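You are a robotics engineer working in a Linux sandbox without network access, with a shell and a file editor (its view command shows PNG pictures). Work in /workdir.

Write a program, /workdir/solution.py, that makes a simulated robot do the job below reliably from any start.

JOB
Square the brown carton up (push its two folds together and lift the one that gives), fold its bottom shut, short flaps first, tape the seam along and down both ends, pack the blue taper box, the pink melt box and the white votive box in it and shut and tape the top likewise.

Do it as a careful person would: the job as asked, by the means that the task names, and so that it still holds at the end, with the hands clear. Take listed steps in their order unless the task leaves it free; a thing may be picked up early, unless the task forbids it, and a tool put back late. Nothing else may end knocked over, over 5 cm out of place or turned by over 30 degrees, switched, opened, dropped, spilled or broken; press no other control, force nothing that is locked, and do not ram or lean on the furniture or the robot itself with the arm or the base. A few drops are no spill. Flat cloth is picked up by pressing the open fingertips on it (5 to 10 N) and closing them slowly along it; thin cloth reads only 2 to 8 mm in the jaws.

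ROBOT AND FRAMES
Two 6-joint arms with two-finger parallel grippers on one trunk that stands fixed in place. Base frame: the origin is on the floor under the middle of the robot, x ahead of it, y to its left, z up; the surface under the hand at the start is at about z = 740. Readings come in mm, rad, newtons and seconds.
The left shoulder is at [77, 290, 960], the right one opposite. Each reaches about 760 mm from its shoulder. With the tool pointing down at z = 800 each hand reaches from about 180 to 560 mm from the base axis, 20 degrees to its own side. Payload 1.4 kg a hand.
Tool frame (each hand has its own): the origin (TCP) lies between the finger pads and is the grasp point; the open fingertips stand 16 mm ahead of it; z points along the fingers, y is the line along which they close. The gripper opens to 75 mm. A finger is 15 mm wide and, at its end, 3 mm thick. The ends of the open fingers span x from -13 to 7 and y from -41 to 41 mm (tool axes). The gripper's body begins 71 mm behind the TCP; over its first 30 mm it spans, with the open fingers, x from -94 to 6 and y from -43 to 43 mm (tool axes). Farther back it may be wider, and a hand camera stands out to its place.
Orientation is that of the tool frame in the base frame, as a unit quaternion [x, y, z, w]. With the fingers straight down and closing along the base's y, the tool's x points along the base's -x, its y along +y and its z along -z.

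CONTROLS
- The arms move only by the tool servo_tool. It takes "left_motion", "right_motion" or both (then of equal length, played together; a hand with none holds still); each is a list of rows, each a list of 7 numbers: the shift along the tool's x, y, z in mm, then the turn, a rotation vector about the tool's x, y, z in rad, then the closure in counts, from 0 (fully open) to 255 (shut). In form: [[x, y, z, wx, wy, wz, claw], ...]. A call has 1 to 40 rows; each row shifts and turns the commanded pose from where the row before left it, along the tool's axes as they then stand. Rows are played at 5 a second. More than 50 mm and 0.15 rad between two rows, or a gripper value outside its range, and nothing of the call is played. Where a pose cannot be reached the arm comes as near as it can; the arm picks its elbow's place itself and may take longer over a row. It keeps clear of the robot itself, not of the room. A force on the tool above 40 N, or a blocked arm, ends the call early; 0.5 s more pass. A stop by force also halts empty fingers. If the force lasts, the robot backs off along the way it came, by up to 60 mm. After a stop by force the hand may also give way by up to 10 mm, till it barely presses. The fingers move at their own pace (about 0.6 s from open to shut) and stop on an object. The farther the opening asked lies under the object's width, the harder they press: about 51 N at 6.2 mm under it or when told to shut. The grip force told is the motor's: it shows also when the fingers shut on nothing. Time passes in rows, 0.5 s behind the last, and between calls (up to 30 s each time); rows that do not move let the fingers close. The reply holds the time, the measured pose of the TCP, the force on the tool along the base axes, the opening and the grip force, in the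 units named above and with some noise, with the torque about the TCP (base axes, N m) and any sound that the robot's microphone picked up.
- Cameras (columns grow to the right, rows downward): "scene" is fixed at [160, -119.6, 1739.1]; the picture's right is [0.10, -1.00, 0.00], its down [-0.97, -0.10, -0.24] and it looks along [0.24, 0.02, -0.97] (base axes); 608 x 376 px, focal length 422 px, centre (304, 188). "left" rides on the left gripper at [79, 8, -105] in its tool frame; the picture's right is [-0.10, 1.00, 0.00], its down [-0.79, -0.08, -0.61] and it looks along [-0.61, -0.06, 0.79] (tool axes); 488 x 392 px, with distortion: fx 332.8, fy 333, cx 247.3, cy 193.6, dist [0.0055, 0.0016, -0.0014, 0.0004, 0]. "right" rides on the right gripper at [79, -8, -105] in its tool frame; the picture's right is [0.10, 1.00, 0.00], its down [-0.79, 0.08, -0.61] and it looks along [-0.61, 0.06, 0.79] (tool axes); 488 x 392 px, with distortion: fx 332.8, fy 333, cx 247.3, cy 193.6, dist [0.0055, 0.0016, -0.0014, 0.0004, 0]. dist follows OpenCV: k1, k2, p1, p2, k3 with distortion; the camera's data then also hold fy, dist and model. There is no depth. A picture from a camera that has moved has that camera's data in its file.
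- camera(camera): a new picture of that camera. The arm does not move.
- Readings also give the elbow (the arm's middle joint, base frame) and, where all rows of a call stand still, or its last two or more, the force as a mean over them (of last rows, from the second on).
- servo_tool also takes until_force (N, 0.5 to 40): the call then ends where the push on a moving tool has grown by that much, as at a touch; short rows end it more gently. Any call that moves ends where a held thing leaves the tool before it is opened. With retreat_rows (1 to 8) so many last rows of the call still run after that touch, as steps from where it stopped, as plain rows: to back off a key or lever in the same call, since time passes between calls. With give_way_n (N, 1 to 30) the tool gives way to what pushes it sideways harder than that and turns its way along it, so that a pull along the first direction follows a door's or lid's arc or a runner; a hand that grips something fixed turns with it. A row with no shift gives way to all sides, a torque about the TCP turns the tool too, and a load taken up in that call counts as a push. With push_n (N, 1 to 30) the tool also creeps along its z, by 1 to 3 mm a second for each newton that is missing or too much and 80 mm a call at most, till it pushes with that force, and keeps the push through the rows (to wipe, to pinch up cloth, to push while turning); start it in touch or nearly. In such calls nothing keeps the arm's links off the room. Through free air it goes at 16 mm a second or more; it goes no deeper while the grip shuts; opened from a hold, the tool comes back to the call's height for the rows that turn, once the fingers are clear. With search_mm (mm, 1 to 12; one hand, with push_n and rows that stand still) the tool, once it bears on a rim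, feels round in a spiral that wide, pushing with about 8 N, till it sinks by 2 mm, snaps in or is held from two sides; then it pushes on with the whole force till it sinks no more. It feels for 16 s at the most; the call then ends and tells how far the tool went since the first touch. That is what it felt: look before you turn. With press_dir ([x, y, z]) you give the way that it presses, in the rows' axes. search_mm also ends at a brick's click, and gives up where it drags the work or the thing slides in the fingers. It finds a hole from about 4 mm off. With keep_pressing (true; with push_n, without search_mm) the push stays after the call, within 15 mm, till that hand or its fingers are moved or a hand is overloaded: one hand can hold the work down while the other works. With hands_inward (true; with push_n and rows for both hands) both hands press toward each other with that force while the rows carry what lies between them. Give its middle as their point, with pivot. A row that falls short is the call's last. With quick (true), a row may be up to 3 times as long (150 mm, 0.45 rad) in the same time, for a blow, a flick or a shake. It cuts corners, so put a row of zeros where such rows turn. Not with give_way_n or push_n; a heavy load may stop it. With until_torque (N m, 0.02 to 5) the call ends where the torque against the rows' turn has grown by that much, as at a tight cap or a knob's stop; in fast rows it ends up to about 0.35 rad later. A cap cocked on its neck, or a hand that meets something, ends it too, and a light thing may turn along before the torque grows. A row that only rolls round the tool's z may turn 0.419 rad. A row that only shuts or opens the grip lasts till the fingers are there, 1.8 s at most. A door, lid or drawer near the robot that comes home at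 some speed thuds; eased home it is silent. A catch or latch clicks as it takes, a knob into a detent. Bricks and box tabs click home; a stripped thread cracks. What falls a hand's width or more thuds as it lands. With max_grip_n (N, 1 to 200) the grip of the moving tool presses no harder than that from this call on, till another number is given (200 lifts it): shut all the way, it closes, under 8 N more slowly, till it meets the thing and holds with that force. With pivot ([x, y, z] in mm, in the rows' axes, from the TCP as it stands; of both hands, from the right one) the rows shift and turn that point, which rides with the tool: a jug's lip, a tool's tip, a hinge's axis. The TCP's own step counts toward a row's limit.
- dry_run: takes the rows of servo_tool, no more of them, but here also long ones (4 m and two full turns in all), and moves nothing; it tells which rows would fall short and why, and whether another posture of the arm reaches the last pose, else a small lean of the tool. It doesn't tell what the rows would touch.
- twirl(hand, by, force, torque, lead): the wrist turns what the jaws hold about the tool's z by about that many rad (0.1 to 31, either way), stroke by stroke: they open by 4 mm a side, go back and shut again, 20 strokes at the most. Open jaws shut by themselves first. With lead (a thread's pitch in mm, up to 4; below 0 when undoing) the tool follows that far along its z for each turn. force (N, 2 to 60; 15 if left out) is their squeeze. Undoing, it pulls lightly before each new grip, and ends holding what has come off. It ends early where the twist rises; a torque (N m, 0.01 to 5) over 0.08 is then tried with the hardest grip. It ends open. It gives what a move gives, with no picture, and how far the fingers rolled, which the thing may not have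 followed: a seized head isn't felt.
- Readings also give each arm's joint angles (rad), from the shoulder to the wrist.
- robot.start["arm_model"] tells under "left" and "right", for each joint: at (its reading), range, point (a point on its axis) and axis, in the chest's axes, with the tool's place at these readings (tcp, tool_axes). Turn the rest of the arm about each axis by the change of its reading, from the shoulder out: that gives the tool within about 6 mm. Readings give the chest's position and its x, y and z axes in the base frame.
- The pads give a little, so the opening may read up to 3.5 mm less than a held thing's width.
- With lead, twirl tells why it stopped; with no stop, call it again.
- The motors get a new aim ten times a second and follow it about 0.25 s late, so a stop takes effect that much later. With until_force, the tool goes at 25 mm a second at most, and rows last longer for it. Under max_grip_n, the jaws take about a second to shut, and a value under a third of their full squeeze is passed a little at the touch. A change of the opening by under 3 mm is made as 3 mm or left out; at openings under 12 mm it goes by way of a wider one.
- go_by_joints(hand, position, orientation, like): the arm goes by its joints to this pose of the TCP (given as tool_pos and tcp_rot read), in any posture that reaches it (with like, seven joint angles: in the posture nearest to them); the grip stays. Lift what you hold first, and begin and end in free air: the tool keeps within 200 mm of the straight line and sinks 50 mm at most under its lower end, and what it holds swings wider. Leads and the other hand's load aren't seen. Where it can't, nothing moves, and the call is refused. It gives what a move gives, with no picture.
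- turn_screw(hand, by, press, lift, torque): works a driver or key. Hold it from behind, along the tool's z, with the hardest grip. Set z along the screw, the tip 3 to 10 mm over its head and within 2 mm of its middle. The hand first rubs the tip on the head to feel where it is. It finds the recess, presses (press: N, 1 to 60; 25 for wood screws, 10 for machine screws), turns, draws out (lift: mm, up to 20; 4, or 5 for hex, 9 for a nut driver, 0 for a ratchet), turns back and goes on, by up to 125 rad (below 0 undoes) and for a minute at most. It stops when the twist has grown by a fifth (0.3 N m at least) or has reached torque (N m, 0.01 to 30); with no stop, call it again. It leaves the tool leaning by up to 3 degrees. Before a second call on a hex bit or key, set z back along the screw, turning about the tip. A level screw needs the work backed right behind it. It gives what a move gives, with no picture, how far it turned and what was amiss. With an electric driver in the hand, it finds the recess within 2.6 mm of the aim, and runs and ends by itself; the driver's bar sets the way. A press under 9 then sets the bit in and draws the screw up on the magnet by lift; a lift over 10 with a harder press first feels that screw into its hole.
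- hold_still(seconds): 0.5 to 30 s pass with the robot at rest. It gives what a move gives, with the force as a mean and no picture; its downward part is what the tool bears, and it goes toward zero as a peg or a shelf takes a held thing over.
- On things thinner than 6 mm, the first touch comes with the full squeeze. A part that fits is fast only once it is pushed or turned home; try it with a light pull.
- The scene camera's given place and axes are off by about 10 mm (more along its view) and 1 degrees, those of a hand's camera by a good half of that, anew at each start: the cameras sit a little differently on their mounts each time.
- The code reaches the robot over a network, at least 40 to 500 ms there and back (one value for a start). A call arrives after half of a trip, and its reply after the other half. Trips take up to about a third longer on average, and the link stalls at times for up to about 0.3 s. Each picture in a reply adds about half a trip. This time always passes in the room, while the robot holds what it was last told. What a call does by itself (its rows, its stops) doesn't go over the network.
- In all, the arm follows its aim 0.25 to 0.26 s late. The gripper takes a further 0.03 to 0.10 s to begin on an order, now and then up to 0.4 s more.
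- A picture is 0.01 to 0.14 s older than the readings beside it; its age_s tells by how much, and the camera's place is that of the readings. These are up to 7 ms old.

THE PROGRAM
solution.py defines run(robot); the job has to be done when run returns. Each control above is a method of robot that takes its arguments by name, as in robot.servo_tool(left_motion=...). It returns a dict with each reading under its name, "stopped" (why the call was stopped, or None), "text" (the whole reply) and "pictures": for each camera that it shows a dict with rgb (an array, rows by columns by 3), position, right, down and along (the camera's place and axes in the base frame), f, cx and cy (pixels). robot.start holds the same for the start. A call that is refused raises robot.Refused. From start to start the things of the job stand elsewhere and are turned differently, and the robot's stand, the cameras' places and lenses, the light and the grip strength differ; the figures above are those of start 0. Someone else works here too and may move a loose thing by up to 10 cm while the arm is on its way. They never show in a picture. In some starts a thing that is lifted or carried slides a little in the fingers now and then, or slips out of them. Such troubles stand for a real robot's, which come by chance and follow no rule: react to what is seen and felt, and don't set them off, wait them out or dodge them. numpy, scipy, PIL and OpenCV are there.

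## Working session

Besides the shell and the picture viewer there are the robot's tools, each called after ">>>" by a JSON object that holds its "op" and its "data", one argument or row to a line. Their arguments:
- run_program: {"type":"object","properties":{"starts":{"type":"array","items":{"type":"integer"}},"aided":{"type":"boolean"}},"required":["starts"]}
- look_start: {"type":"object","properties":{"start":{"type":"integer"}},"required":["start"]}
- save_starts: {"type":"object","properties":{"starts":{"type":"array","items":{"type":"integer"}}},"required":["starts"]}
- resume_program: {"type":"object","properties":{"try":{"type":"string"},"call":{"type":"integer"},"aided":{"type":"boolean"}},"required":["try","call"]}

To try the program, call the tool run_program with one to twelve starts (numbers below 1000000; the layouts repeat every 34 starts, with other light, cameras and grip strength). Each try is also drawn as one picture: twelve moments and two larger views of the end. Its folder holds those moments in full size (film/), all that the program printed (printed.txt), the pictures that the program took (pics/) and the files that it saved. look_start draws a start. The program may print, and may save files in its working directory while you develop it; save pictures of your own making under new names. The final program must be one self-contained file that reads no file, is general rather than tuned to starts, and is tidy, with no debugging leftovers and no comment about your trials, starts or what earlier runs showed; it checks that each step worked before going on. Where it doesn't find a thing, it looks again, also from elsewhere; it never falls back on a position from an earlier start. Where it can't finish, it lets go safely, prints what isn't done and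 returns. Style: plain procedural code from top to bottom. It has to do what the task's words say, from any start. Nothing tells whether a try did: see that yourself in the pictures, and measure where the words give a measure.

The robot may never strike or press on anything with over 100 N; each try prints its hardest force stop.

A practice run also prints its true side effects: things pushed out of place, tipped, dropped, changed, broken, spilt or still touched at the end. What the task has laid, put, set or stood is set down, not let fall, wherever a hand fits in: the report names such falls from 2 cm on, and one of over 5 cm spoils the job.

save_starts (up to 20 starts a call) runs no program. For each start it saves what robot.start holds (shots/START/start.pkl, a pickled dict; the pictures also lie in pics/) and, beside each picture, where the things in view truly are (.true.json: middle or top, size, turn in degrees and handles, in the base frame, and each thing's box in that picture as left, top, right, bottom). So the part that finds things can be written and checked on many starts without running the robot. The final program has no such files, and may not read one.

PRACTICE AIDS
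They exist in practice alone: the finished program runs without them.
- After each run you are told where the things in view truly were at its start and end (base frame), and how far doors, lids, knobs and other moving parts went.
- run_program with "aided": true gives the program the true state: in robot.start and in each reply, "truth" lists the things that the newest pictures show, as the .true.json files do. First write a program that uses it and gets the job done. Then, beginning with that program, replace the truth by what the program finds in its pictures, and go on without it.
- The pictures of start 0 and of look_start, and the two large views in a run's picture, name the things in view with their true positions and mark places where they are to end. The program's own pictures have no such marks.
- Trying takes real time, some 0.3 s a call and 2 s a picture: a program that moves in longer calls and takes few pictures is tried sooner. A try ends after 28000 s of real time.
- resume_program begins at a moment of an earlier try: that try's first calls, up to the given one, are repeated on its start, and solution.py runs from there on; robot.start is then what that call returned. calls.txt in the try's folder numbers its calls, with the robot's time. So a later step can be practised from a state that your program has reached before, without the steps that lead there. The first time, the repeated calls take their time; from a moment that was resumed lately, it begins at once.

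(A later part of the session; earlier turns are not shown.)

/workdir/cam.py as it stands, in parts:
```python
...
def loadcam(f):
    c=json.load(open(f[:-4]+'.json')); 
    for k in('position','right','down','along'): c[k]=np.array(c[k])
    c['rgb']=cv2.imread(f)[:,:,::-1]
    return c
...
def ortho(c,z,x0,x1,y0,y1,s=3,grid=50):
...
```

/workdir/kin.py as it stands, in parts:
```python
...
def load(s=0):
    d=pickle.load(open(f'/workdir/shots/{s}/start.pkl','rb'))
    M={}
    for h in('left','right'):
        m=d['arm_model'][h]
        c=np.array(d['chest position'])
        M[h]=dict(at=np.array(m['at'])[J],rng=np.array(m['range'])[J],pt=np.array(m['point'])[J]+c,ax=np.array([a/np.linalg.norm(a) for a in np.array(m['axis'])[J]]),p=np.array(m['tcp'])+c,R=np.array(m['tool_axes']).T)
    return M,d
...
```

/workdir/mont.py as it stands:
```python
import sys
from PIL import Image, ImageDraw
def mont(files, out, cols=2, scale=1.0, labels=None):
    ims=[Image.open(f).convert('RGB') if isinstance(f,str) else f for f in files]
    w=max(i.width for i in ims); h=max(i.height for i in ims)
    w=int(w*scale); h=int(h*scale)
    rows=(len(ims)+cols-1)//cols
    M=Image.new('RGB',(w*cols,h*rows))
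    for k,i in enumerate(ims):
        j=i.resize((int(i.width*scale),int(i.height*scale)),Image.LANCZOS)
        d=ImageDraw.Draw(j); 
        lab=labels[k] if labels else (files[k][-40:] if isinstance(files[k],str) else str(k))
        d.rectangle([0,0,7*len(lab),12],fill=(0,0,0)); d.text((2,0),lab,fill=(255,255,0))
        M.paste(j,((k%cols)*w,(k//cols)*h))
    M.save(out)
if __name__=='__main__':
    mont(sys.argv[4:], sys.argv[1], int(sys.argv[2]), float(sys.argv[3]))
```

View /workdir/view/m.png

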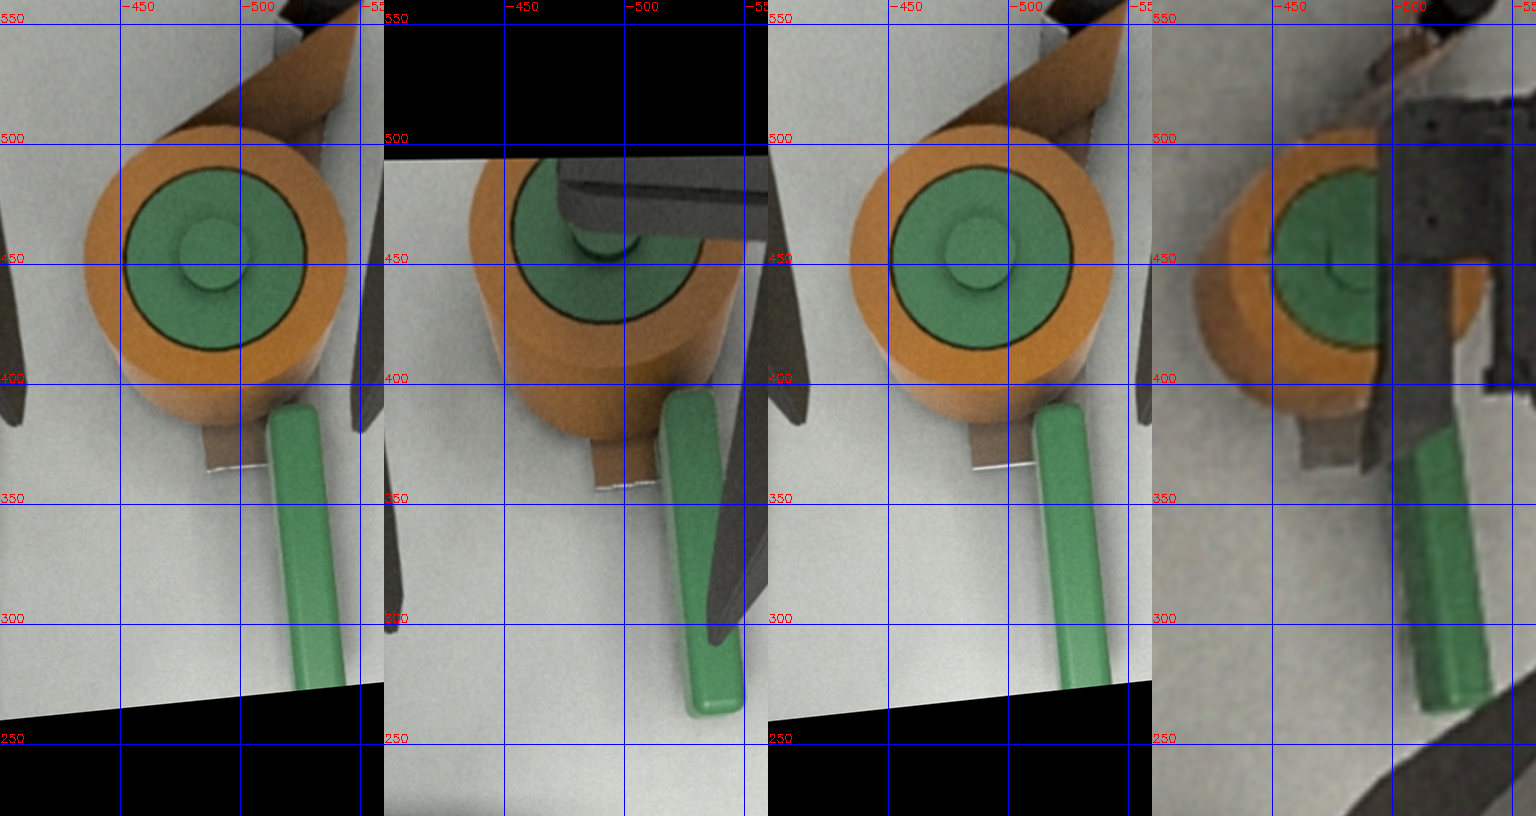

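```bash
cd /workdir; cat > lib0.py <<'EOF'
import math, time, json, pickle, os
import numpy as np
import cv2
from scipy.spatial.transform import Rotation as Rot
np.set_printoptions(precision=1, suppress=True, linewidth=160)
S = {}
HANDS = ('left', 'right')
JOINTS = [0, 1, 3, 4, 5, 6]
X, Y, Z = np.eye(3)
def V(*a): return np.array(a, float)
def unit(v):
    v = np.asarray(v, float); return v / np.linalg.norm(v)
def frame(z, x):
    z = unit(z); x = np.asarray(x, float); x = unit(x - z * (x @ z))
    return np.column_stack([x, np.cross(z, x), z])
def rodr(a, t):
    K = np.array([[0, -a[2], a[1]], [a[2], 0, -a[0]], [-a[1], a[0], 0]])
    return np.eye(3) + math.sin(t) * K + (1 - math.cos(t)) * K @ K
def rot(axis, deg):
    return rodr(unit(axis), math.radians(deg))
def rotvec(R): return Rot.from_matrix(R).as_rotvec()
DOWN = frame([0, 0, -1], [-1, 0, 0])
def fk(h, q):
    m = S['arm'][h]
    R = np.eye(3); t = np.zeros(3); pts = []; axs = []
    for i in range(6):
        pts.append(R @ m['pt'][i] + t); axs.append(R @ m['ax'][i])
        Ri = rodr(m['ax'][i], q[i] - m['at'][i]); t = t + R @ (m['pt'][i] - Ri @ m['pt'][i]); R = R @ Ri
    return R @ m['p'] + t, R @ m['R'], np.array(pts), np.array(axs)
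def ik(h, p, R, q0, it=40):
    m = S['arm'][h]
    q = np.array(q0, float)
    for k in range(it):
        pp, RR, pts, axs = fk(h, q)
        e = np.r_[p - pp, 200 * rotvec(R @ RR.T)]
        if np.linalg.norm(e) < 0.1: break
        Jm = np.vstack([np.cross(axs, pp - pts).T, 200 * axs.T])
        dq = np.linalg.solve(Jm.T @ Jm + 30 * np.eye(6), Jm.T @ e)
        dq *= min(1, 0.4 / np.abs(dq).max())
        q = np.clip(q + dq, m['rng'][:, 0] + 0.02, m['rng'][:, 1] - 0.02)
    return q, np.linalg.norm(e)
def joints(h): return np.array(S['last'][h + '_joint angles'])[JOINTS]
def pose(h):
    r = S['last']
    return np.array(r[h + '_tool_pos'], float), Rot.from_quat(r[h + '_tcp_rot']).as_matrix()
def begin(robot, claws=(0, 0)):
    S['robot'] = robot; S['last'] = robot.start
    S['cmd'] = {h: pose(h) for h in HANDS}
    S['claw'] = dict(zip(HANDS, claws))
    S['arm'] = {}; S['n'] = 0; S['states'] = {}
    if 'arm_model' not in robot.start:
        d = pickle.load(open('/workdir/shots/0/start.pkl', 'rb'))
    else: d = robot.start
    c = np.array(d['chest position'])
    for h in HANDS:
        m = d['arm_model'][h]
        S['arm'][h] = dict(at=np.array(m['at'])[JOINTS], rng=np.array(m['range'])[JOINTS], pt=np.array(m['point'])[JOINTS] + c,
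                           ax=np.array([unit(a) for a in np.array(m['axis'])[JOINTS]]), p=np.array(m['tcp']) + c, R=np.array(m['tool_axes']).T)
def keep():
    S['states'][S['n']] = pickle.dumps((S['cmd'], S['claw']))
    pickle.dump(S['states'], open('states.pkl', 'wb'))
def restore(run, n):
    S['states'] = {k: v for k, v in pickle.load(open('/workdir/runs/%s/states.pkl' % run, 'rb')).items() if k <= n}
    S['cmd'], S['claw'] = pickle.loads(S['states'][max(S['states'])]); S['n'] = n
def call(name, **kw):
    r = getattr(S['robot'], name)(**kw); S['n'] += 1
    if 'left_tool_pos' in r: S['last'] = r
    return r
def notes(r):
    return ' | '.join(l for l in r['text'].split('\n') if not (l.startswith(('left_', 'right_', 'time_s', 'chest', 'left joints', 'right joints', 'truth'))))
def between(a, b, t):
    return a[0] + (b[0] - a[0]) * t, a[1] @ Rot.from_rotvec(rotvec(a[1].T @ b[1]) * t).as_matrix()
def play(ways, step=30, turn=0.12, quiet=False, **kw):
    """ways: hand -> list of (p, R, claw); all of the same length"""
    hs = list(ways); n = len(ways[hs[0]])
    seq = {h: [(*S['cmd'][h], S['claw'][h])] for h in hs}
    for i in range(n):
        goal = {}
        for h in hs:
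            p, R, c = (list(ways[h][i]) + [None, None])[:3]
            a = seq[h][-1]
            goal[h] = (a[0] if p is None else np.asarray(p, float), a[1] if R is None else R, a[2] if c is None else c)
        m = max(1, *(int(math.ceil(max(np.linalg.norm(goal[h][0] - seq[h][-1][0]) / step, np.linalg.norm(rotvec(goal[h][1].T @ seq[h][-1][1])) / turn) - 1e-6)) for h in hs))
        for h in hs:
            a = seq[h][-1]
            seq[h] += [(*between(a, goal[h], (k + 1) / m), goal[h][2]) for k in range(m)]
    for h in hs:
        q = joints(h)
        for k, (p, R, c) in enumerate(seq[h]):
            q, e = ik(h, p, R, q)
            if e > 2:
                print('UNREACHABLE', h, 'row', k, 'of', len(seq[h]), p, R[:, 2], 'e %.0f' % e, np.degrees(q)); raise RuntimeError('unreachable')
    total = len(seq[hs[0]]) - 1
    for i in range(0, total, 40):
        args = {}
        for h in hs:
            part = seq[h][i:i + 41]
            args[h + '_motion'] = [[*(a[1].T @ (b[0] - a[0])).tolist(), *rotvec(a[1].T @ b[1]).tolist(), b[2]] for a, b in zip(part, part[1:])]
        r = call('servo_tool', **args, **kw)
        for h in hs:
            last = seq[h][min(i + 40, total)]
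            S['cmd'][h] = last[:2]; S['claw'][h] = last[2]
            if r['stopped'] or 'push_n' in kw or 'give_way_n' in kw: S['cmd'][h] = pose(h)
        keep()
        if r['stopped']: break
    if not quiet or r['stopped']:
        for h in hs:
            q, Q = pose(h); p, R = seq[h][-1][:2]
            print('#%d' % S['n'], h[0], 'cmd', p, 'err', q - p, 'rot', np.degrees(rotvec(Q @ R.T)), 'F', r[h + '_ft_force'], 'w', r[h + '_gripper_width'], notes(r))
    return r
def move(h, p=None, R=None, claw=None, **kw):
    return play({h: [(p, R, claw)]}, **kw)
def grip(h, claw, n=4, **kw):
    return play({h: [(None, None, claw)] * n}, **kw)
def look(c):
    r = call('camera', camera=c); keep()
    S['truth'] = {t['name']: t for t in r.get('truth', [])} if isinstance(r.get('truth'), list) else r.get('truth')
    return r['pictures'][c]
def aim(h, target, direction, dist, xdir):
    """Tool pose whose camera sees target from dist along direction in the free upper half of its picture."""
    s = 1 if h == 'left' else -1
    R = frame(direction, xdir) @ frame([-0.40, -0.04 * s, 0.92], [1, 0, 0]).T
    return np.asarray(target, float) - unit(direction) * dist - R @ V(79, 8 * s, -105), R
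EOF
cat > body.py <<'EOF'
def run(robot):
    begin(robot)
    move('left', [250, 300, 1000], DOWN)
    move('right', [330, -470, 950], DOWN)
    nose = V(555, -535, 770)
    for d, x in (([0.25, -0.1, -1], [-1, 0, 0]), ([0.5, -0.8, -1], [-0.6, 1, 0])):
        try:
            p, R = aim('right', nose, d, 190, x)
            move('right', p + V(0, 0, 60), R); move('right', p, R); look('right'); move('right', p + V(0, 0, 60), R)
        except RuntimeError: pass
    print(S['truth'])
    R = rot(Z, 6) @ DOWN
    move('right', [345, -527, 880], R)
    look('right')
    move('right', [345, -527, 810], R)
    look('right')
    move('right', [345, -527, 766], R, step=10)
    look('right')
    grip('right', 255, 6)
    move('right', [345, -527, 900], R, step=15)
    look('right'); print(S['truth'])
    look('scene'); print(S['truth'])
EOF
cat lib0.py body.py > solution.py
```

```text
(no output)
```

>>> {"op": "run_program", "data": {
  "starts": [0],
  "aided": true
}}

```text
start 0: the program ran to its end; ended at 22 s after 16 calls; force stops 0; side effects: tape gun is still touched; picture: runs/005_start0/film.png
truly, at the start (base frame, mm): brown carton middle [378.0, -105.0, 742.0], turned -90.0 degrees; blue taper box middle [374.0, 208.0, 753.0], turned 2.0 degrees; brown carton inside top [333.0, -105.0, 818.0], turned -90.0 degrees; pink melt box middle [308.0, 113.0, 757.0], turned 13.0 degrees; white votive box middle [562.0, 83.0, 760.0], turned 116.0 degrees; brown carton left bottom flap middle [293.0, -75.0, 748.0], turned to 0.0 degrees (shut 90.0, open 0.0); brown carton front bottom flap middle [289.0, -105.0, 742.0], turned to 0.0 degrees (shut 90.0, open 0.0); brown carton left wall middle [378.0, -75.0, 748.0], turned to 2.0 degrees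 (shut 90.0, open 0.0); brown carton back bottom flap middle [289.0, -255.0, 751.0], turned to 0.0 degrees (shut 90.0, open 0.0); purple wax rosette middle [348.0, 286.0, 766.0], turned 132.0 degrees; brown carton back wall middle [378.0, -255.0, 751.0], turned to 178.0 degrees (shut 90.0, open 0.0); brown carton left top flap middle [463.0, -75.0, 748.0], turned to 0.0 degrees (shut 90.0, open 0.0); teal wax rosette middle [408.0, 286.0, 766.0], turned -154.0 degrees; brown carton front top flap middle [467.0, -105.0, 742.0], turned to 0.0 degrees (shut 90.0, open 0.0); brown carton back top flap middle [467.0, -255.0, 751.0], turned to 0.0 degrees (shut 90.0, open 0.0); pink wax bloom middle [348.0, 344.0, 766.0], turned 95.0 degrees
truly, at the end (base frame, mm): brown carton middle [378.0, -105.0, 742.0], turned -90.0 degrees; blue taper box middle [374.0, 208.0, 753.0], turned 2.0 degrees; brown carton inside top [333.0, -105.0, 818.0], turned -90.0 degrees; pink melt box middle [308.0, 113.0, 757.0], turned 13.0 degrees; white votive box middle [562.0, 83.0, 760.0], turned 116.0 degrees; green tape gun middle [402.0, -493.0, 864.0], turned 6.0 degrees; purple wax rosette middle [348.0, 286.0, 766.0], turned 132.0 degrees; pink wax bloom middle [348.0, 344.0, 766.0], turned 95.0 degrees; brown carton right wall middle [378.0, -285.0, 744.0], turned to 2.0 degrees (shut 90.0, open 0.0); brown carton right bottom flap middle [293.0, -285.0, 744.0], turned to -0.0 degrees (shut 90.0, open 0.0); teal wax rosette middle [408.0, 286.0, 766.0], turned -154.0 degrees; plant board middle [408.0, 315.0, 750.0], turned -90.0 degrees; brown carton back wall middle [378.0, -255.0, 751.0], turned to 178.0 degrees (shut 90.0, open 0.0); brown carton right top flap middle [463.0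, -285.0, 744.0], turned to -0.0 degrees (shut 90.0, open 0.0); brown carton back bottom flap middle [289.0, -255.0, 751.0], turned to 0.0 degrees (shut 90.0, open 0.0); tall wax cactus middle [468.0, 315.0, 782.0], turned -117.0 degrees
truly, parts that move: brown carton left bottom flap turns from 90 (shut) to 0 (open) degrees: 0 at the start, 0 to 0 on the way, 0 at the end; brown carton front bottom flap turns from 90 (shut) to 0 (open) degrees: 0 at the start, 0 to 0 on the way, 0 at the end; brown carton left wall turns from 90 (shut) to 0 (open) degrees: 2 at the start, 2 to 2 on the way, 2 at the end; brown carton back bottom flap turns from 90 (shut) to 0 (open) degrees: 0 at the start, 0 to 0 on the way, 0 at the end; brown carton back wall turns from 90 (shut) to 0 (open) degrees: 178 at the start, 178 to 178 on the way, 178 at the end; brown carton left top flap turns from 90 (shut) to 0 (open) degrees: 0 at the start, 0 to 0 on the way, 0 at the end; brown carton front top flap turns from 90 (shut) to 0 (open) degrees: 0 at the start, 0 to 0 on the way, 0 at the end; brown carton back top flap turns from 90 (shut) to 0 (open) degrees: 0 at the start, 0 to 0 on the way, 0 at the end
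113.0, 757.0], 'size': [105.0, 52.0, 34.0], 'yaw': 13.0, 'tilt': 0, 'foot_top_z': [740.0, 774.0]}, 'white votive box': {'name': 'white votive box', 'centre': [562.0, 83.0, 760.0], 'size': [125.0, 44.0, 40.0], 'yaw': 116.0, 'tilt': 0, 'foot_top_z': [740.0, 780.0]}, 'green tape gun': {'name': 'green tape gun', 'centre': [401.0, -493.0, 864.0], 'size': [307.0, 125.0, 58.0], 'yaw': 6.0, 'tilt': 5, 'foot_top_z': [821.0, 907.0], 'handles': [[310.0, -520.0, 869.0]]}, 'purple wax rosette': {'name': 'purple wax rosette', 'centre': [348.0, 286.0, 766.0], 'size': [38.0, 38.0, 39.0], 'yaw': 132.0, 'tilt': 0, 'foot_top_z': [747.0, 786.0]}, 'pink wax bloom': {'name': 'pink wax bloom', 'centre': [348.0, 344.0, 766.0], 'size': [34.0, 34.0, 39.0], 'yaw': 95.0, 'tilt': 0, 'foot_top_z': [747.0, 786.0]}, 'brown carton right wall': {'name': 'brown carton right wall', 'centre': [378.0, -285.0, 744.0], 'moves': 'turns', 'axis': [-1.0, 0.0, 0.0], 'pivot': [378.0, -210.0, 743.0], 'now': 2.0, 'shut_open': [90.0, 0.0]}, 'brown carton right bottom flap': {'name': 'brown carton right bottom flap', 'centre': [293.0, -285.0, 744.0], 'handles': [[263.0, -261.0, 744.0]], 'moves': 'turns', 'axis': [0.0, 1.0, -0.03], 'pivot': [331.0, -285.0, 744.0], 'now': -0.0, 'shut_open': [90.0, 0.0]}, 'teal wax rosette': {'name': 'teal wax rosette', 'centre': [408.0, 286.0, 766.0], 'size': [40.0, 40.0, 39.0], 'yaw': -154.0, 'tilt': 0, 'foot_top_z': [747.0, 786.0]}, 'plant board': {'name': 'plant board', 'centre': [408.0, 315.0, 750.0], 'size': [112.0, 176.0, 20.0], 'yaw': -90.0, 'tilt': 0, 'foot_top_z': [740.0, 760.0]}, 'brown carton back wall': {'name': 'brown carton back wall', 'centre': [378.0, -255.0, 751.0], 'moves': 'turns', 'axis': [-1.0, 0.0, 0.0], 'pivot': [378.0, -360.0, 749.0], 'now': 178.0, 'shut_open': [90.0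, 0.0]}, 'brown carton right top flap': {'name': 'brown carton right top flap', 'centre': [463.0, -285.0, 744.0], 'handles': [[493.0, -285.0, 744.0]], 'moves': 'turns', 'axis': [0.0, -1.0, 0.03], 'pivot': [425.0, -285.0, 744.0], 'now': -0.0, 'shut_open': [90.0, 0.0]}, 'brown carton back bottom flap': {'name': 'brown carton back bottom flap', 'centre': [289.0, -255.0, 751.0], 'handles': [[259.0, -289.0, 751.0]], 'moves': 'turns', 'axis': [0.0, -1.0, 0.0], 'pivot': [327.0, -255.0, 751.0], 'now': 0.0, 'shut_open': [90.0, 0.0]}, 'tall wax cactus': {'name': 'tall wax cactus', 'centre': [468.0, 315.0, 782.0], 'size': [24.0, 24.0, 71.0], 'yaw': -117.0, 'tilt': 0, 'foot_top_z': [747.0, 818.0]}}
```

```bash
cd /workdir; cut -c1-220 runs/005_start0/printed.txt; python3 mont.py view/m.png 3 1.3 $(ls runs/005_start0/pics/*right.png | tail -n +2) $(ls runs/005_start0/pics/*scene.png | tail -1)
```

```text
#1 l cmd [ 250.  300. 1000.] err [ 8.4 -2.3 -2.3] rot [-0.6 -0.8  0.5] F [4.6, -1.0, 1.1] w 74.9 
#2 r cmd [ 330. -470.  950.] err [1.  1.5 0.6] rot [-0.8 -1.1 -1.6] F [-4.2, 3.6, -1.6] w 74.9 
UNREACHABLE right row 5 of 10 [ 463.1 -500.5  920.5] [-0.1 -0.1 -1. ] e 69 [-22.1  74.1   3.1  86.9  96.2 -21.9]
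#3 r cmd [ 546.5 -516.4  896.1] err [ 4.  -2.7  7.5] rot [-0.4 -2.4  2.2] F [-7.2, 3.1, -2.2] w 74.9 
#4 r cmd [ 546.5 -516.4  836.1] err [-17.8   6.3 -23.5] rot [2.5 4.6 0.5] F [10.3, -4.6, -1.7] w 74.9 
#6 r cmd [ 546.5 -516.4  896.1] err [17.6 -8.  26.8] rot [-2.2 -6.7  0.5] F [-7.2, 1.5, 1.7] w 74.9 
{'brown carton': {'name': 'brown carton', 'centre': [378.0, -105.0, 742.0], 'size': [210.0, 101.0, 4.0], 'yaw': -90.0, 'tilt': 0, 'foot_top_z': [740.0, 743.0]}, 'blue taper box': {'name': 'blue taper box', 'centre': [374
#7 r cmd [ 345. -527.  880.] err [-0.4  4.3 -6.4] rot [-0.1  2.1 -2.2] F [5.4, -2.8, -0.2] w 74.9 
#9 r cmd [ 345. -527.  810.] err [-2.2  3.4  9.6] rot [-0.6  0.9 -0.4] F [1.3, 0.2, 0.3] w 74.9 
#11 r cmd [ 345. -527.  766.] err [ 4.1 -1.8 11.9] rot [-1.3 -0.2 -0.4] F [-0.3, 0.6, 2.2] w 74.9 
#13 r cmd [ 345. -527.  766.] err [ 5.  -2.1 11.3] rot [-1.1 -0.5 -0.2] F [-1.0, 2.4, 4.4] w 21.8 
#14 r cmd [ 345. -527.  900.] err [ -4.2   3.8 -23.8] rot [ 1.3  3.1 -0.4] F [0.5, 0.7, -5.8] w 21.8 
{'brown carton': {'name': 'brown carton', 'centre': [378.0, -105.0, 742.0], 'size': [210.0, 101.0, 4.0], 'yaw': -90.0, 'tilt': 0, 'foot_top_z': [740.0, 743.0]}, 'blue taper box': {'name': 'blue taper box', 'centre': [374
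{'brown carton': {'name': 'brown carton', 'centre': [378.0, -105.0, 742.0], 'size': [210.0, 101.0, 4.0], 'yaw': -90.0, 'tilt': 0, 'foot_top_z': [740.0, 743.0]}, 'blue taper box': {'name': 'blue taper box', 'centre': [374
```

View /workdir/view/m.png

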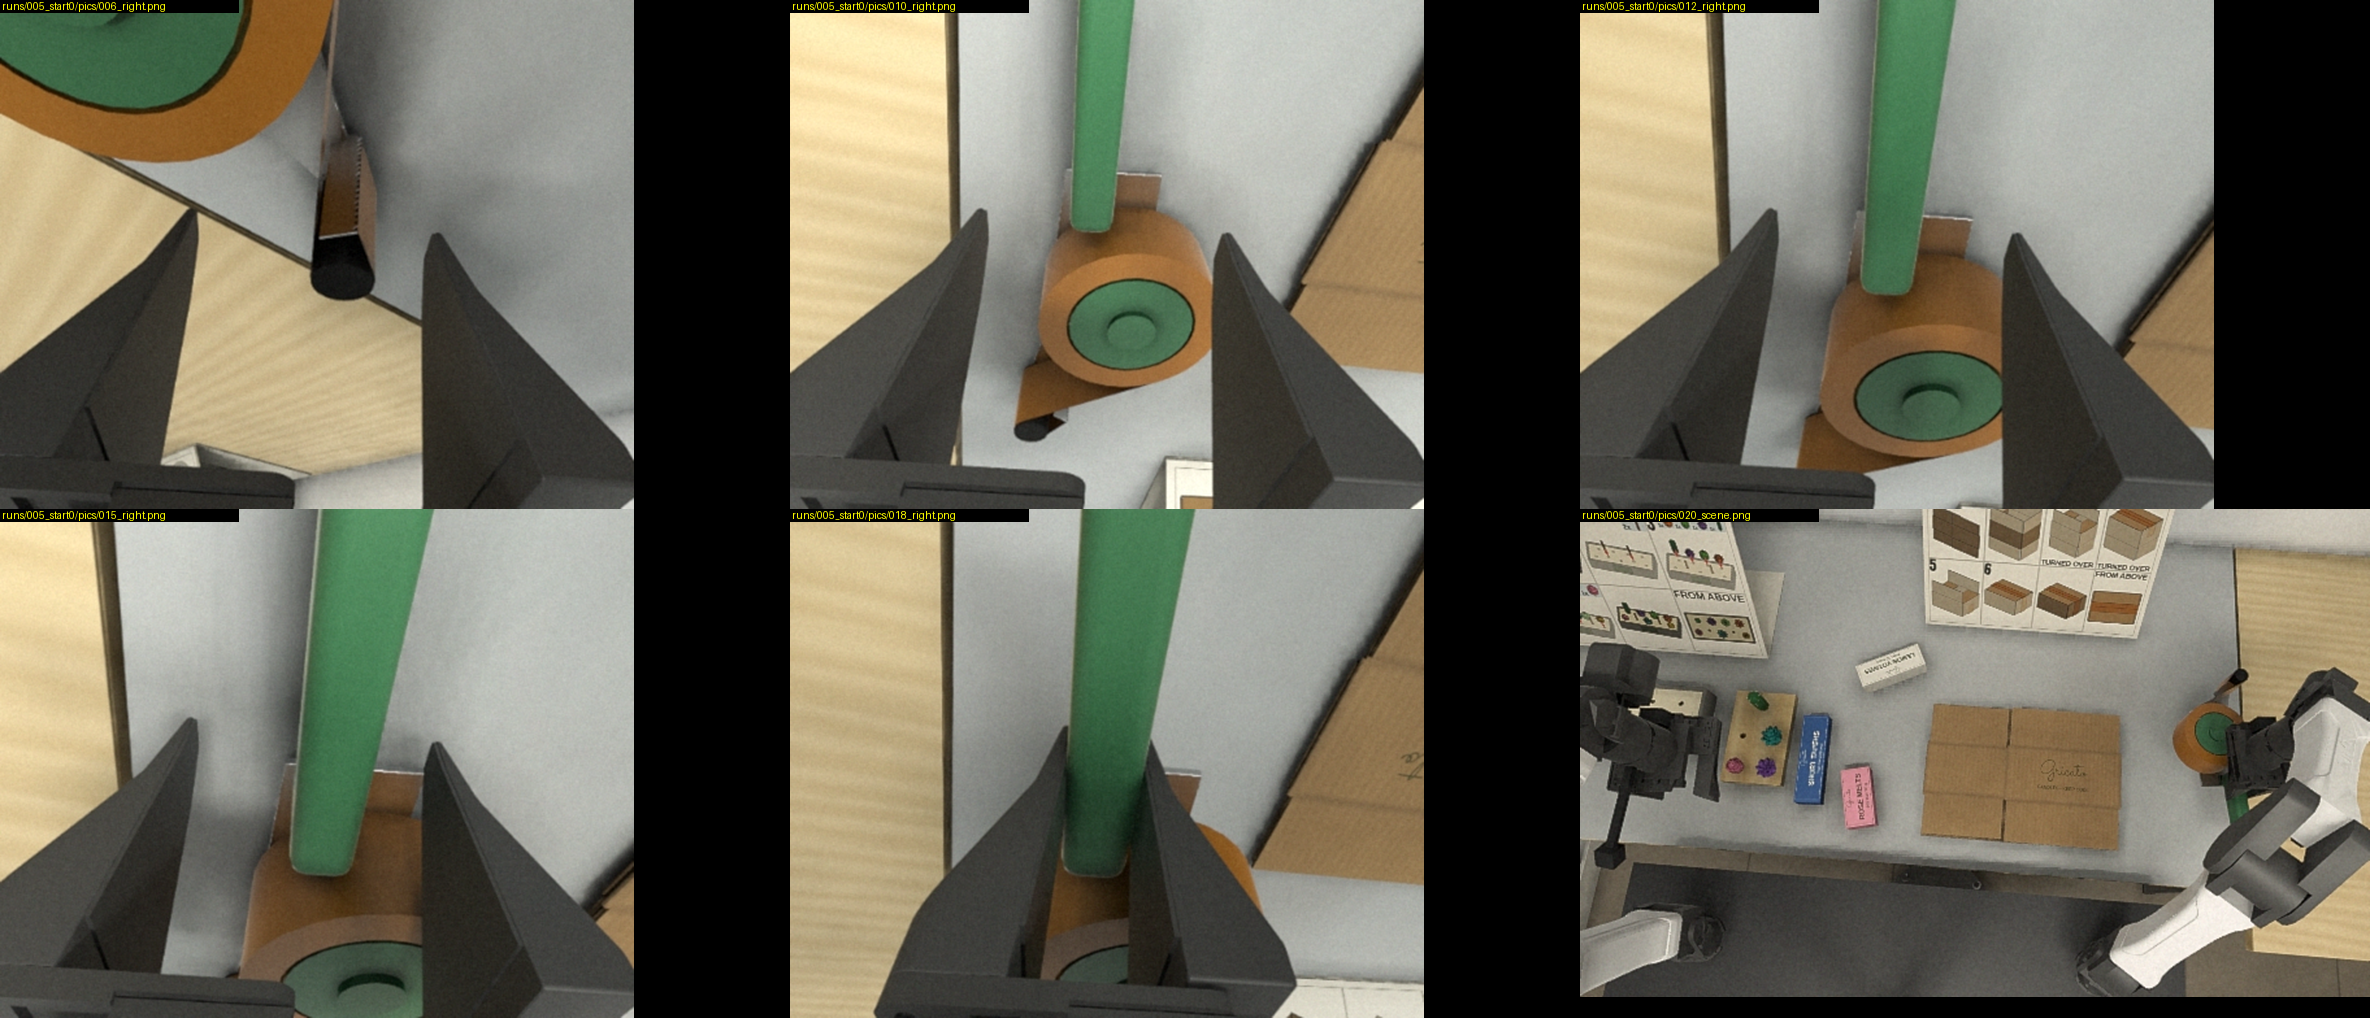

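```bash
cd /workdir; python3 - <<'EOF'
s=open('lib0.py').read()
s=s.replace("""        q = joints(h)
        for k, (p, R, c) in enumerate(seq[h]):
            q, e = ik(h, p, R, q)
""","""        q = joints(h); qs[h] = []
        for k, (p, R, c) in enumerate(seq[h]):
            q, e = ik(h, p, R, q); qs[h].append(q)
""").replace("    hs = list(ways); n =","    qs = {}; hs = list(ways); n =")
s=s.replace("        keep()\n        if r['stopped']: break","""            LOG.append(dict(h=h, qs=qs[h][i:i + 41], q=joints(h), F=r[h + '_ft_force'], M=r[h + '_moment'], stopped=r['stopped'], kw=kw, n=S['n']))
        keep()
        if r['stopped']: break""")
s=s.replace("S = {}\n","S = {}\nLOG = []\n").replace("    pickle.dump(S['states'], open('states.pkl', 'wb'))","    pickle.dump(S['states'], open('states.pkl', 'wb')); pickle.dump(LOG, open('log.pkl', 'wb'))")
s+='''def tell(*names):
    for n in names:
        for k, t in (S['truth'] or {}).items():
            if n in k: print('   T', k.replace('brown carton', 'bc'), {a: b for a, b in t.items() if a in ('centre', 'top', 'yaw', 'tilt', 'now', 'handles', 'axis')})
'''
open('lib0.py','w').write(s)
EOF
cat > body.py <<'EOF'
def run(robot):
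    begin(robot); restore('005_start0', 14)
    move('left', [250, 380, 1000], DOWN)
    R = rot(Z, 80) @ DOWN
    move('right', [300, -300, 900], rot(Z, 30) @ DOWN)
    move('right', [330, -70, 850], R)
    p, R = pose('right')
    nose = p + R @ V(-200, -35, 0)
    print('nose', nose)
    for d, x, dist in (([0, -0.0, -1], [0, -1, 0], 200), ([0.3, -0.3, -1], [-1, 1, 0], 200), ([1, -0.3, -0.7], [-1, 0, -1], 190), ([0.2, -1, -0.5], [0, 1, -1], 190), ([0.2, -1, -0.5], [0, -1, 1], 190)):
        try:
            p, R = aim('left', nose, d, dist, x)
            pp = p - unit(d) * 50
            move('left', pp, R); move('left', p, R); look('left'); move('left', pp, R); tell('gun')
        except RuntimeError: pass
    look('scene')
EOF
cat lib0.py body.py > solution.py
```

```text
(no output)
```

>>> {"op": "resume_program", "data": {
  "try": "runs/005_start0",
  "call": 14,
  "aided": true
}}

```text
start 0: the program ran to its end; ended at 49 s after 20 calls; force stops 0; side effects: tape gun is still touched; picture: runs/006_start0/film.png
truly, at the start (base frame, mm): brown carton middle [378.0, -105.0, 742.0], turned -90.0 degrees; blue taper box middle [374.0, 208.0, 753.0], turned 2.0 degrees; brown carton inside top [333.0, -105.0, 818.0], turned -90.0 degrees; pink melt box middle [308.0, 113.0, 757.0], turned 13.0 degrees; white votive box middle [562.0, 83.0, 760.0], turned 116.0 degrees; brown carton left bottom flap middle [293.0, -75.0, 748.0], turned to 0.0 degrees (shut 90.0, open 0.0); brown carton front bottom flap middle [289.0, -105.0, 742.0], turned to 0.0 degrees (shut 90.0, open 0.0); brown carton left wall middle [378.0, -75.0, 748.0], turned to 2.0 degrees (shut 90.0, open 0.0); brown carton back bottom flap middle [289.0, -255.0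, 751.0], turned to 0.0 degrees (shut 90.0, open 0.0); purple wax rosette middle [348.0, 286.0, 766.0], turned 132.0 degrees; brown carton back wall middle [378.0, -255.0, 751.0], turned to 178.0 degrees (shut 90.0, open 0.0); brown carton left top flap middle [463.0, -75.0, 748.0], turned to 0.0 degrees (shut 90.0, open 0.0); teal wax rosette middle [408.0, 286.0, 766.0], turned -154.0 degrees; brown carton front top flap middle [467.0, -105.0, 742.0], turned to 0.0 degrees (shut 90.0, open 0.0); brown carton back top flap middle [467.0, -255.0, 751.0], turned to 0.0 degrees (shut 90.0, open 0.0); pink wax bloom middle [348.0, 344.0, 766.0], turned 95.0 degrees
truly, at the end (base frame, mm): brown carton middle [378.0, -105.0, 742.0], turned -90.0 degrees; blue taper box middle [374.0, 208.0, 753.0], turned 2.0 degrees; brown carton inside top [333.0, -105.0, 818.0], turned -90.0 degrees; pink melt box middle [308.0, 113.0, 757.0], turned 13.0 degrees; white votive box middle [562.0, 83.0, 760.0], turned 116.0 degrees; green tape gun middle [321.0, -19.0, 835.0], turned 79.0 degrees; brown carton left bottom flap middle [293.0, -75.0, 748.0], turned to 0.0 degrees (shut 90.0, open 0.0); brown carton left wall middle [378.0, -75.0, 748.0], turned to 2.0 degrees (shut 90.0, open 0.0); brown carton front bottom flap middle [289.0, -105.0, 742.0], turned to 0.0 degrees (shut 90.0, open 0.0); brown carton left top flap middle [463.0, -75.0, 748.0], turned to 0.0 degrees (shut 90.0, open 0.0); brown carton front top flap middle [467.0, -105.0, 742.0], turned to 0.0 degrees (shut 90.0, open 0.0); brown carton back bottom flap middle [289.0, -255.0, 751.0], turned to 0.0 degrees (shut 90.0, open 0.0); brown carton back wall middle [378.0, -255.0, 751.0], turned to 178.0 degrees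 (shut 90.0, open 0.0); tall wax cactus middle [468.0, 315.0, 782.0], turned -117.0 degrees; plant board middle [408.0, 315.0, 750.0], turned -90.0 degrees; brown carton back top flap middle [467.0, -255.0, 751.0], turned to 0.0 degrees (shut 90.0, open 0.0)
truly, parts that move: brown carton left bottom flap turns from 90 (shut) to 0 (open) degrees: 0 at the start, 0 to 0 on the way, 0 at the end; brown carton front bottom flap turns from 90 (shut) to 0 (open) degrees: 0 at the start, 0 to 0 on the way, 0 at the end; brown carton left wall turns from 90 (shut) to 0 (open) degrees: 2 at the start, 2 to 2 on the way, 2 at the end; brown carton back bottom flap turns from 90 (shut) to 0 (open) degrees: 0 at the start, 0 to 0 on the way, 0 at the end; brown carton back wall turns from 90 (shut) to 0 (open) degrees: 178 at the start, 178 to 178 on the way, 178 at the end; brown carton left top flap turns from 90 (shut) to 0 (open) degrees: 0 at the start, 0 to 0 on the way, 0 at the end; brown carton front top flap turns from 90 (shut) to 0 (open) degrees: 0 at the start, 0 to 0 on the way, 0 at the end; brown carton back top flap turns from 90 (shut) to 0 (open) degrees: 0 at the start, 0 to 0 on the way, 0 at the end
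380. 1000.] err [-1.6 -4.4 -4.4] rot [-0.3 -0.1  1.6] F [-3.2, -3.5, -3.1] w 74.9 
#16 r cmd [ 300. -300.  900.] err [-7.1 -3.9 -7.4] rot [-0.6  3.4  1.1] F [4.3, 0.2, -3.8] w 21.8 
#17 r cmd [330. -70. 850.] err [-8.9 -9.  -4.1] rot [-1.3  1.  -1.9] F [-4.1, -3.6, -4.6] w 21.8 
nose [396.4 109.5 840.3]
#18 l cmd [399.8 140.  962.3] err [-5.7  4.2  5.5] rot [ 1.1 -0.7 -1.6] F [-1.7, 0.7, 0.3] w 74.9 
#19 l cmd [399.8 140.  912.3] err [-3.2  3.7  7.8] rot [ 0.7  0.3 -0.6] F [0.0, 0.1, 1.4] w 74.9 
#21 l cmd [399.8 140.  962.3] err [  4.3   1.7 -15.2] rot [ 0.5 -0.1 -0.6] F [1.6, 0.4, -2.2] w 74.9 
   T green tape gun {'centre': [320.0, -20.0, 835.0], 'yaw': 79.0, 'tilt': 3, 'handles': [[319.0, -115.0, 839.0]]}
#22 l cmd [380.2 120.9 964.6] err [0.4 3.6 1.2] rot [-3.1  5.9 29. ] F [-2.7, 1.9, -0.1] w 74.9 left hand out of reach, approached as far as the arm can: row 17 (row 17: the arm would meet the other arm; short by 2.0 mm and 0.122 rad)
#23 l cmd [394.  107.1 918.5] err [-13.2  17.7  47.2] rot [-3.   5.9 28.9] F [-2.4, 2.2, -1.1] w 74.9 left hand out of reach, approached as far as the arm can: row 1 (row 1: the arm would meet the other arm; short by 23.0 mm and 0.0 rad)
#25 l cmd [380.2 120.9 964.6] err [-2.8  5.9  3.1] rot [-2.4  6.6 28.8] F [-2.3, 0.4, -2.3] w 74.9 left hand out of reach, approached as far as the arm can: row 1 (row 1: joint 4 at its end (1 is at the shoulder); short by 9.0 mm and 0.0 rad)
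   T green tape gun {'centre': [320.0, -20.0, 835.0], 'yaw': 79.0, 'tilt': 3, 'handles': [[319.0, -115.0, 839.0]]}
#26 l cmd [324.5 134.1 928.1] err [ -7.7 -20.4  14.7] rot [-0.9  7.8 26.4] F [3.7, -3.3, 2.1] w 74.9 
#27 l cmd [364.2 122.2 900.3] err [-8.9 -2.  21. ] rot [-2.4  5.2 28.8] F [0.3, -1.4, 1.5] w 74.9 
#29 l cmd [324.5 134.1 928.1] err [  3.6 -26.8  17.4] rot [-3.7  5.  26.5] F [2.2, -1.6, -0.2] w 74.9 
   T green tape gun {'centre': [320.0, -19.0, 835.0], 'yaw': 79.0, 'tilt': 3, 'handles': [[319.0, -114.0, 839.0]]}
#30 l cmd [371.5 193.7 916.3] err [-34.   -7.5  12.4] rot [-2.1  5.9 30.6] F [2.7, -2.4, 1.7] w 74.9 
#31 l cmd [380.3 149.7 894.3] err [-34.4   4.    4.2] rot [-1.2  7.6 26.7] F [-3.0, 2.4, -0.8] w 74.9 
#33 l cmd [371.5 193.7 916.3] err [-24.9 -10.2  20.5] rot [-3.5  3.1 29.1] F [2.6, -1.4, 0.8] w 74.9 
   T green tape gun {'centre': [321.0, -19.0, 835.0], 'yaw': 79.0, 'tilt': 3, 'handles': [[320.0, -114.0, 839.0]]}
UNREACHABLE left row 16 of 28 [377.6 210.7 884.7] [-0.2 -0.9 -0.4] e 5 [ -7.7  53.3  80.3  86.9  31.5 -27.6]
```

```bash
cd /workdir; ls runs/006_start0/pics/*.png; python3 mont.py view/m.png 2 1.9 $(ls runs/006_start0/pics/*left.png | tail -4)
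```

```text
runs/006_start0/pics/026_left.png
runs/006_start0/pics/031_left.png
runs/006_start0/pics/036_left.png
runs/006_start0/pics/041_left.png
runs/006_start0/pics/043_scene.png
```

View /workdir/view/m.png

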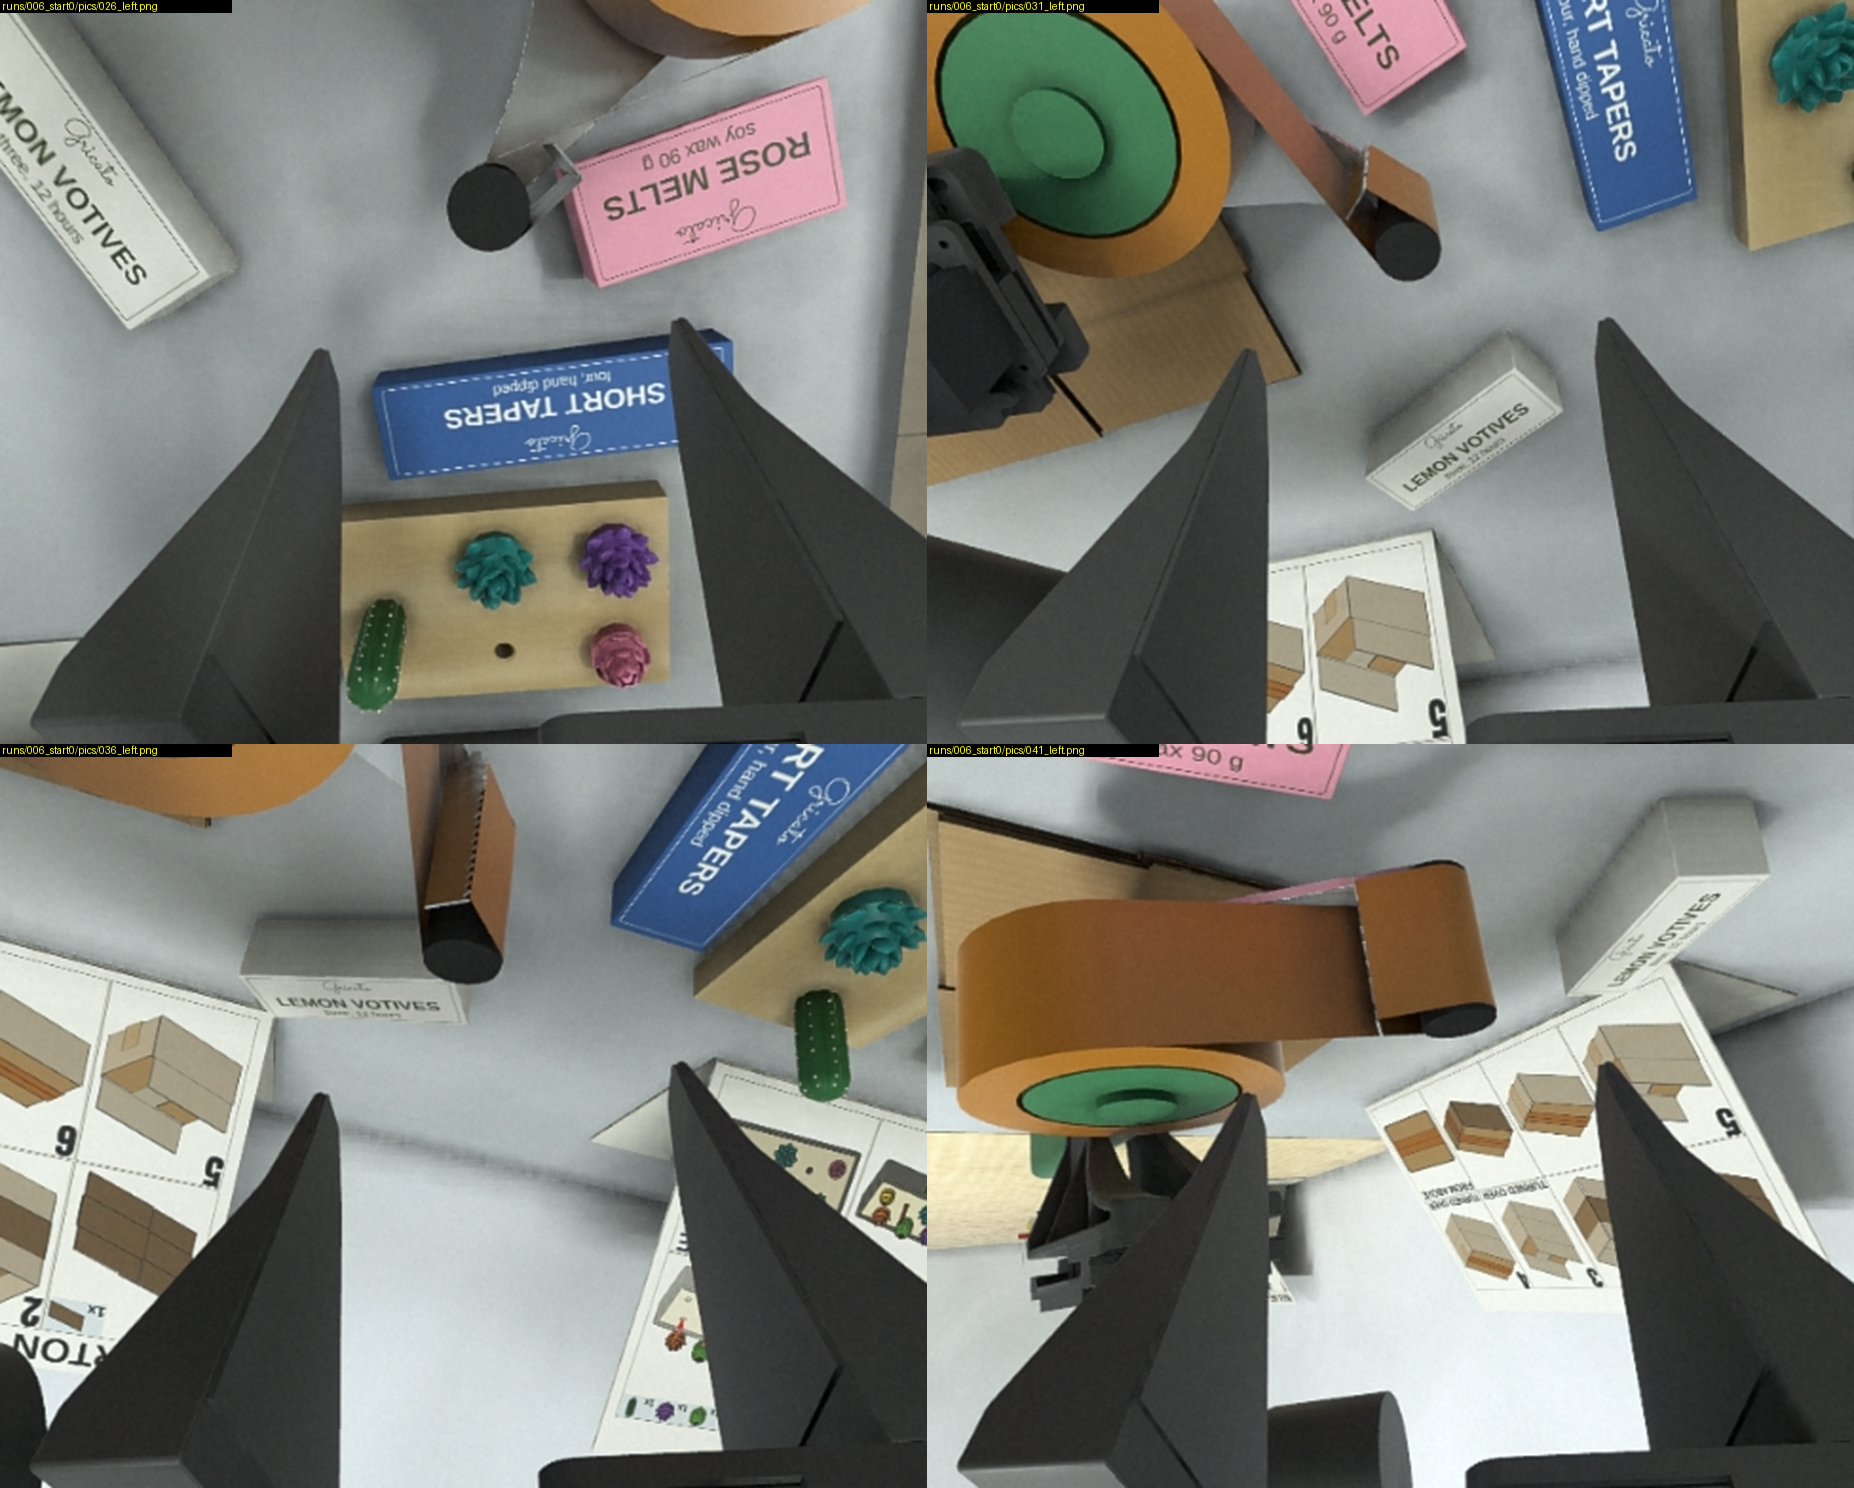

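```bash
cd /workdir; python3 -c "
from cam import *
ims=[]
c=loadcam('runs/004_start0/pics/011_right.png'); ims.append(ortho(c,794,390,600,-570,-420,4,grid=25))
c=loadcam('runs/005_start0/pics/006_right.png'); ims.append(ortho(c,794,390,600,-570,-420,4,grid=25))
c=loadcam('runs/006_start0/pics/026_left.png'); ims.append(ortho(c,853,230,440,0,150,4,grid=25))
cv2.imwrite('view/m.png',np.hstack(ims)[:,:,::-1])
import pickle
np.set_printoptions(precision=2,suppress=True,linewidth=170)
L=pickle.load(open('runs/006_start0/log.pkl','rb'))
for l in L[:6]:
    qs=np.array(l['qs']); print(l['h'][0],'last step',np.degrees(qs[-1]-qs[-2]),'err',np.degrees(l['q']-qs[-1]))
"
```

```text
l last step [-6.03  1.58 -1.41 -0.18 -0.   -6.03] err [ 0.37 -0.62  1.59 -0.88 -0.27  1.97]
r last step [ 6.21 -1.26  1.39 -0.13  0.    3.21] err [-0.34  2.17  0.06  1.29  0.3  -1.51]
r last step [ 3.39  4.48 -5.39  0.91 -0.   -2.86] err [-0.14 -0.5   2.11  0.07  0.18  1.65]
l last step [ 2.07  0.49  0.53 -3.28 -1.37  9.08] err [-0.16 -1.13 -0.26  1.66  1.08 -1.98]
l last step [ 0.    1.61  3.74 -5.35  0.   -0.  ] err [-0.28 -0.84 -1.07  2.64  0.56 -0.95]
l last step [-0.   -1.13 -4.3   5.42 -0.    0.  ] err [-0.16  1.79  0.77 -2.24  0.56 -0.95]
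```

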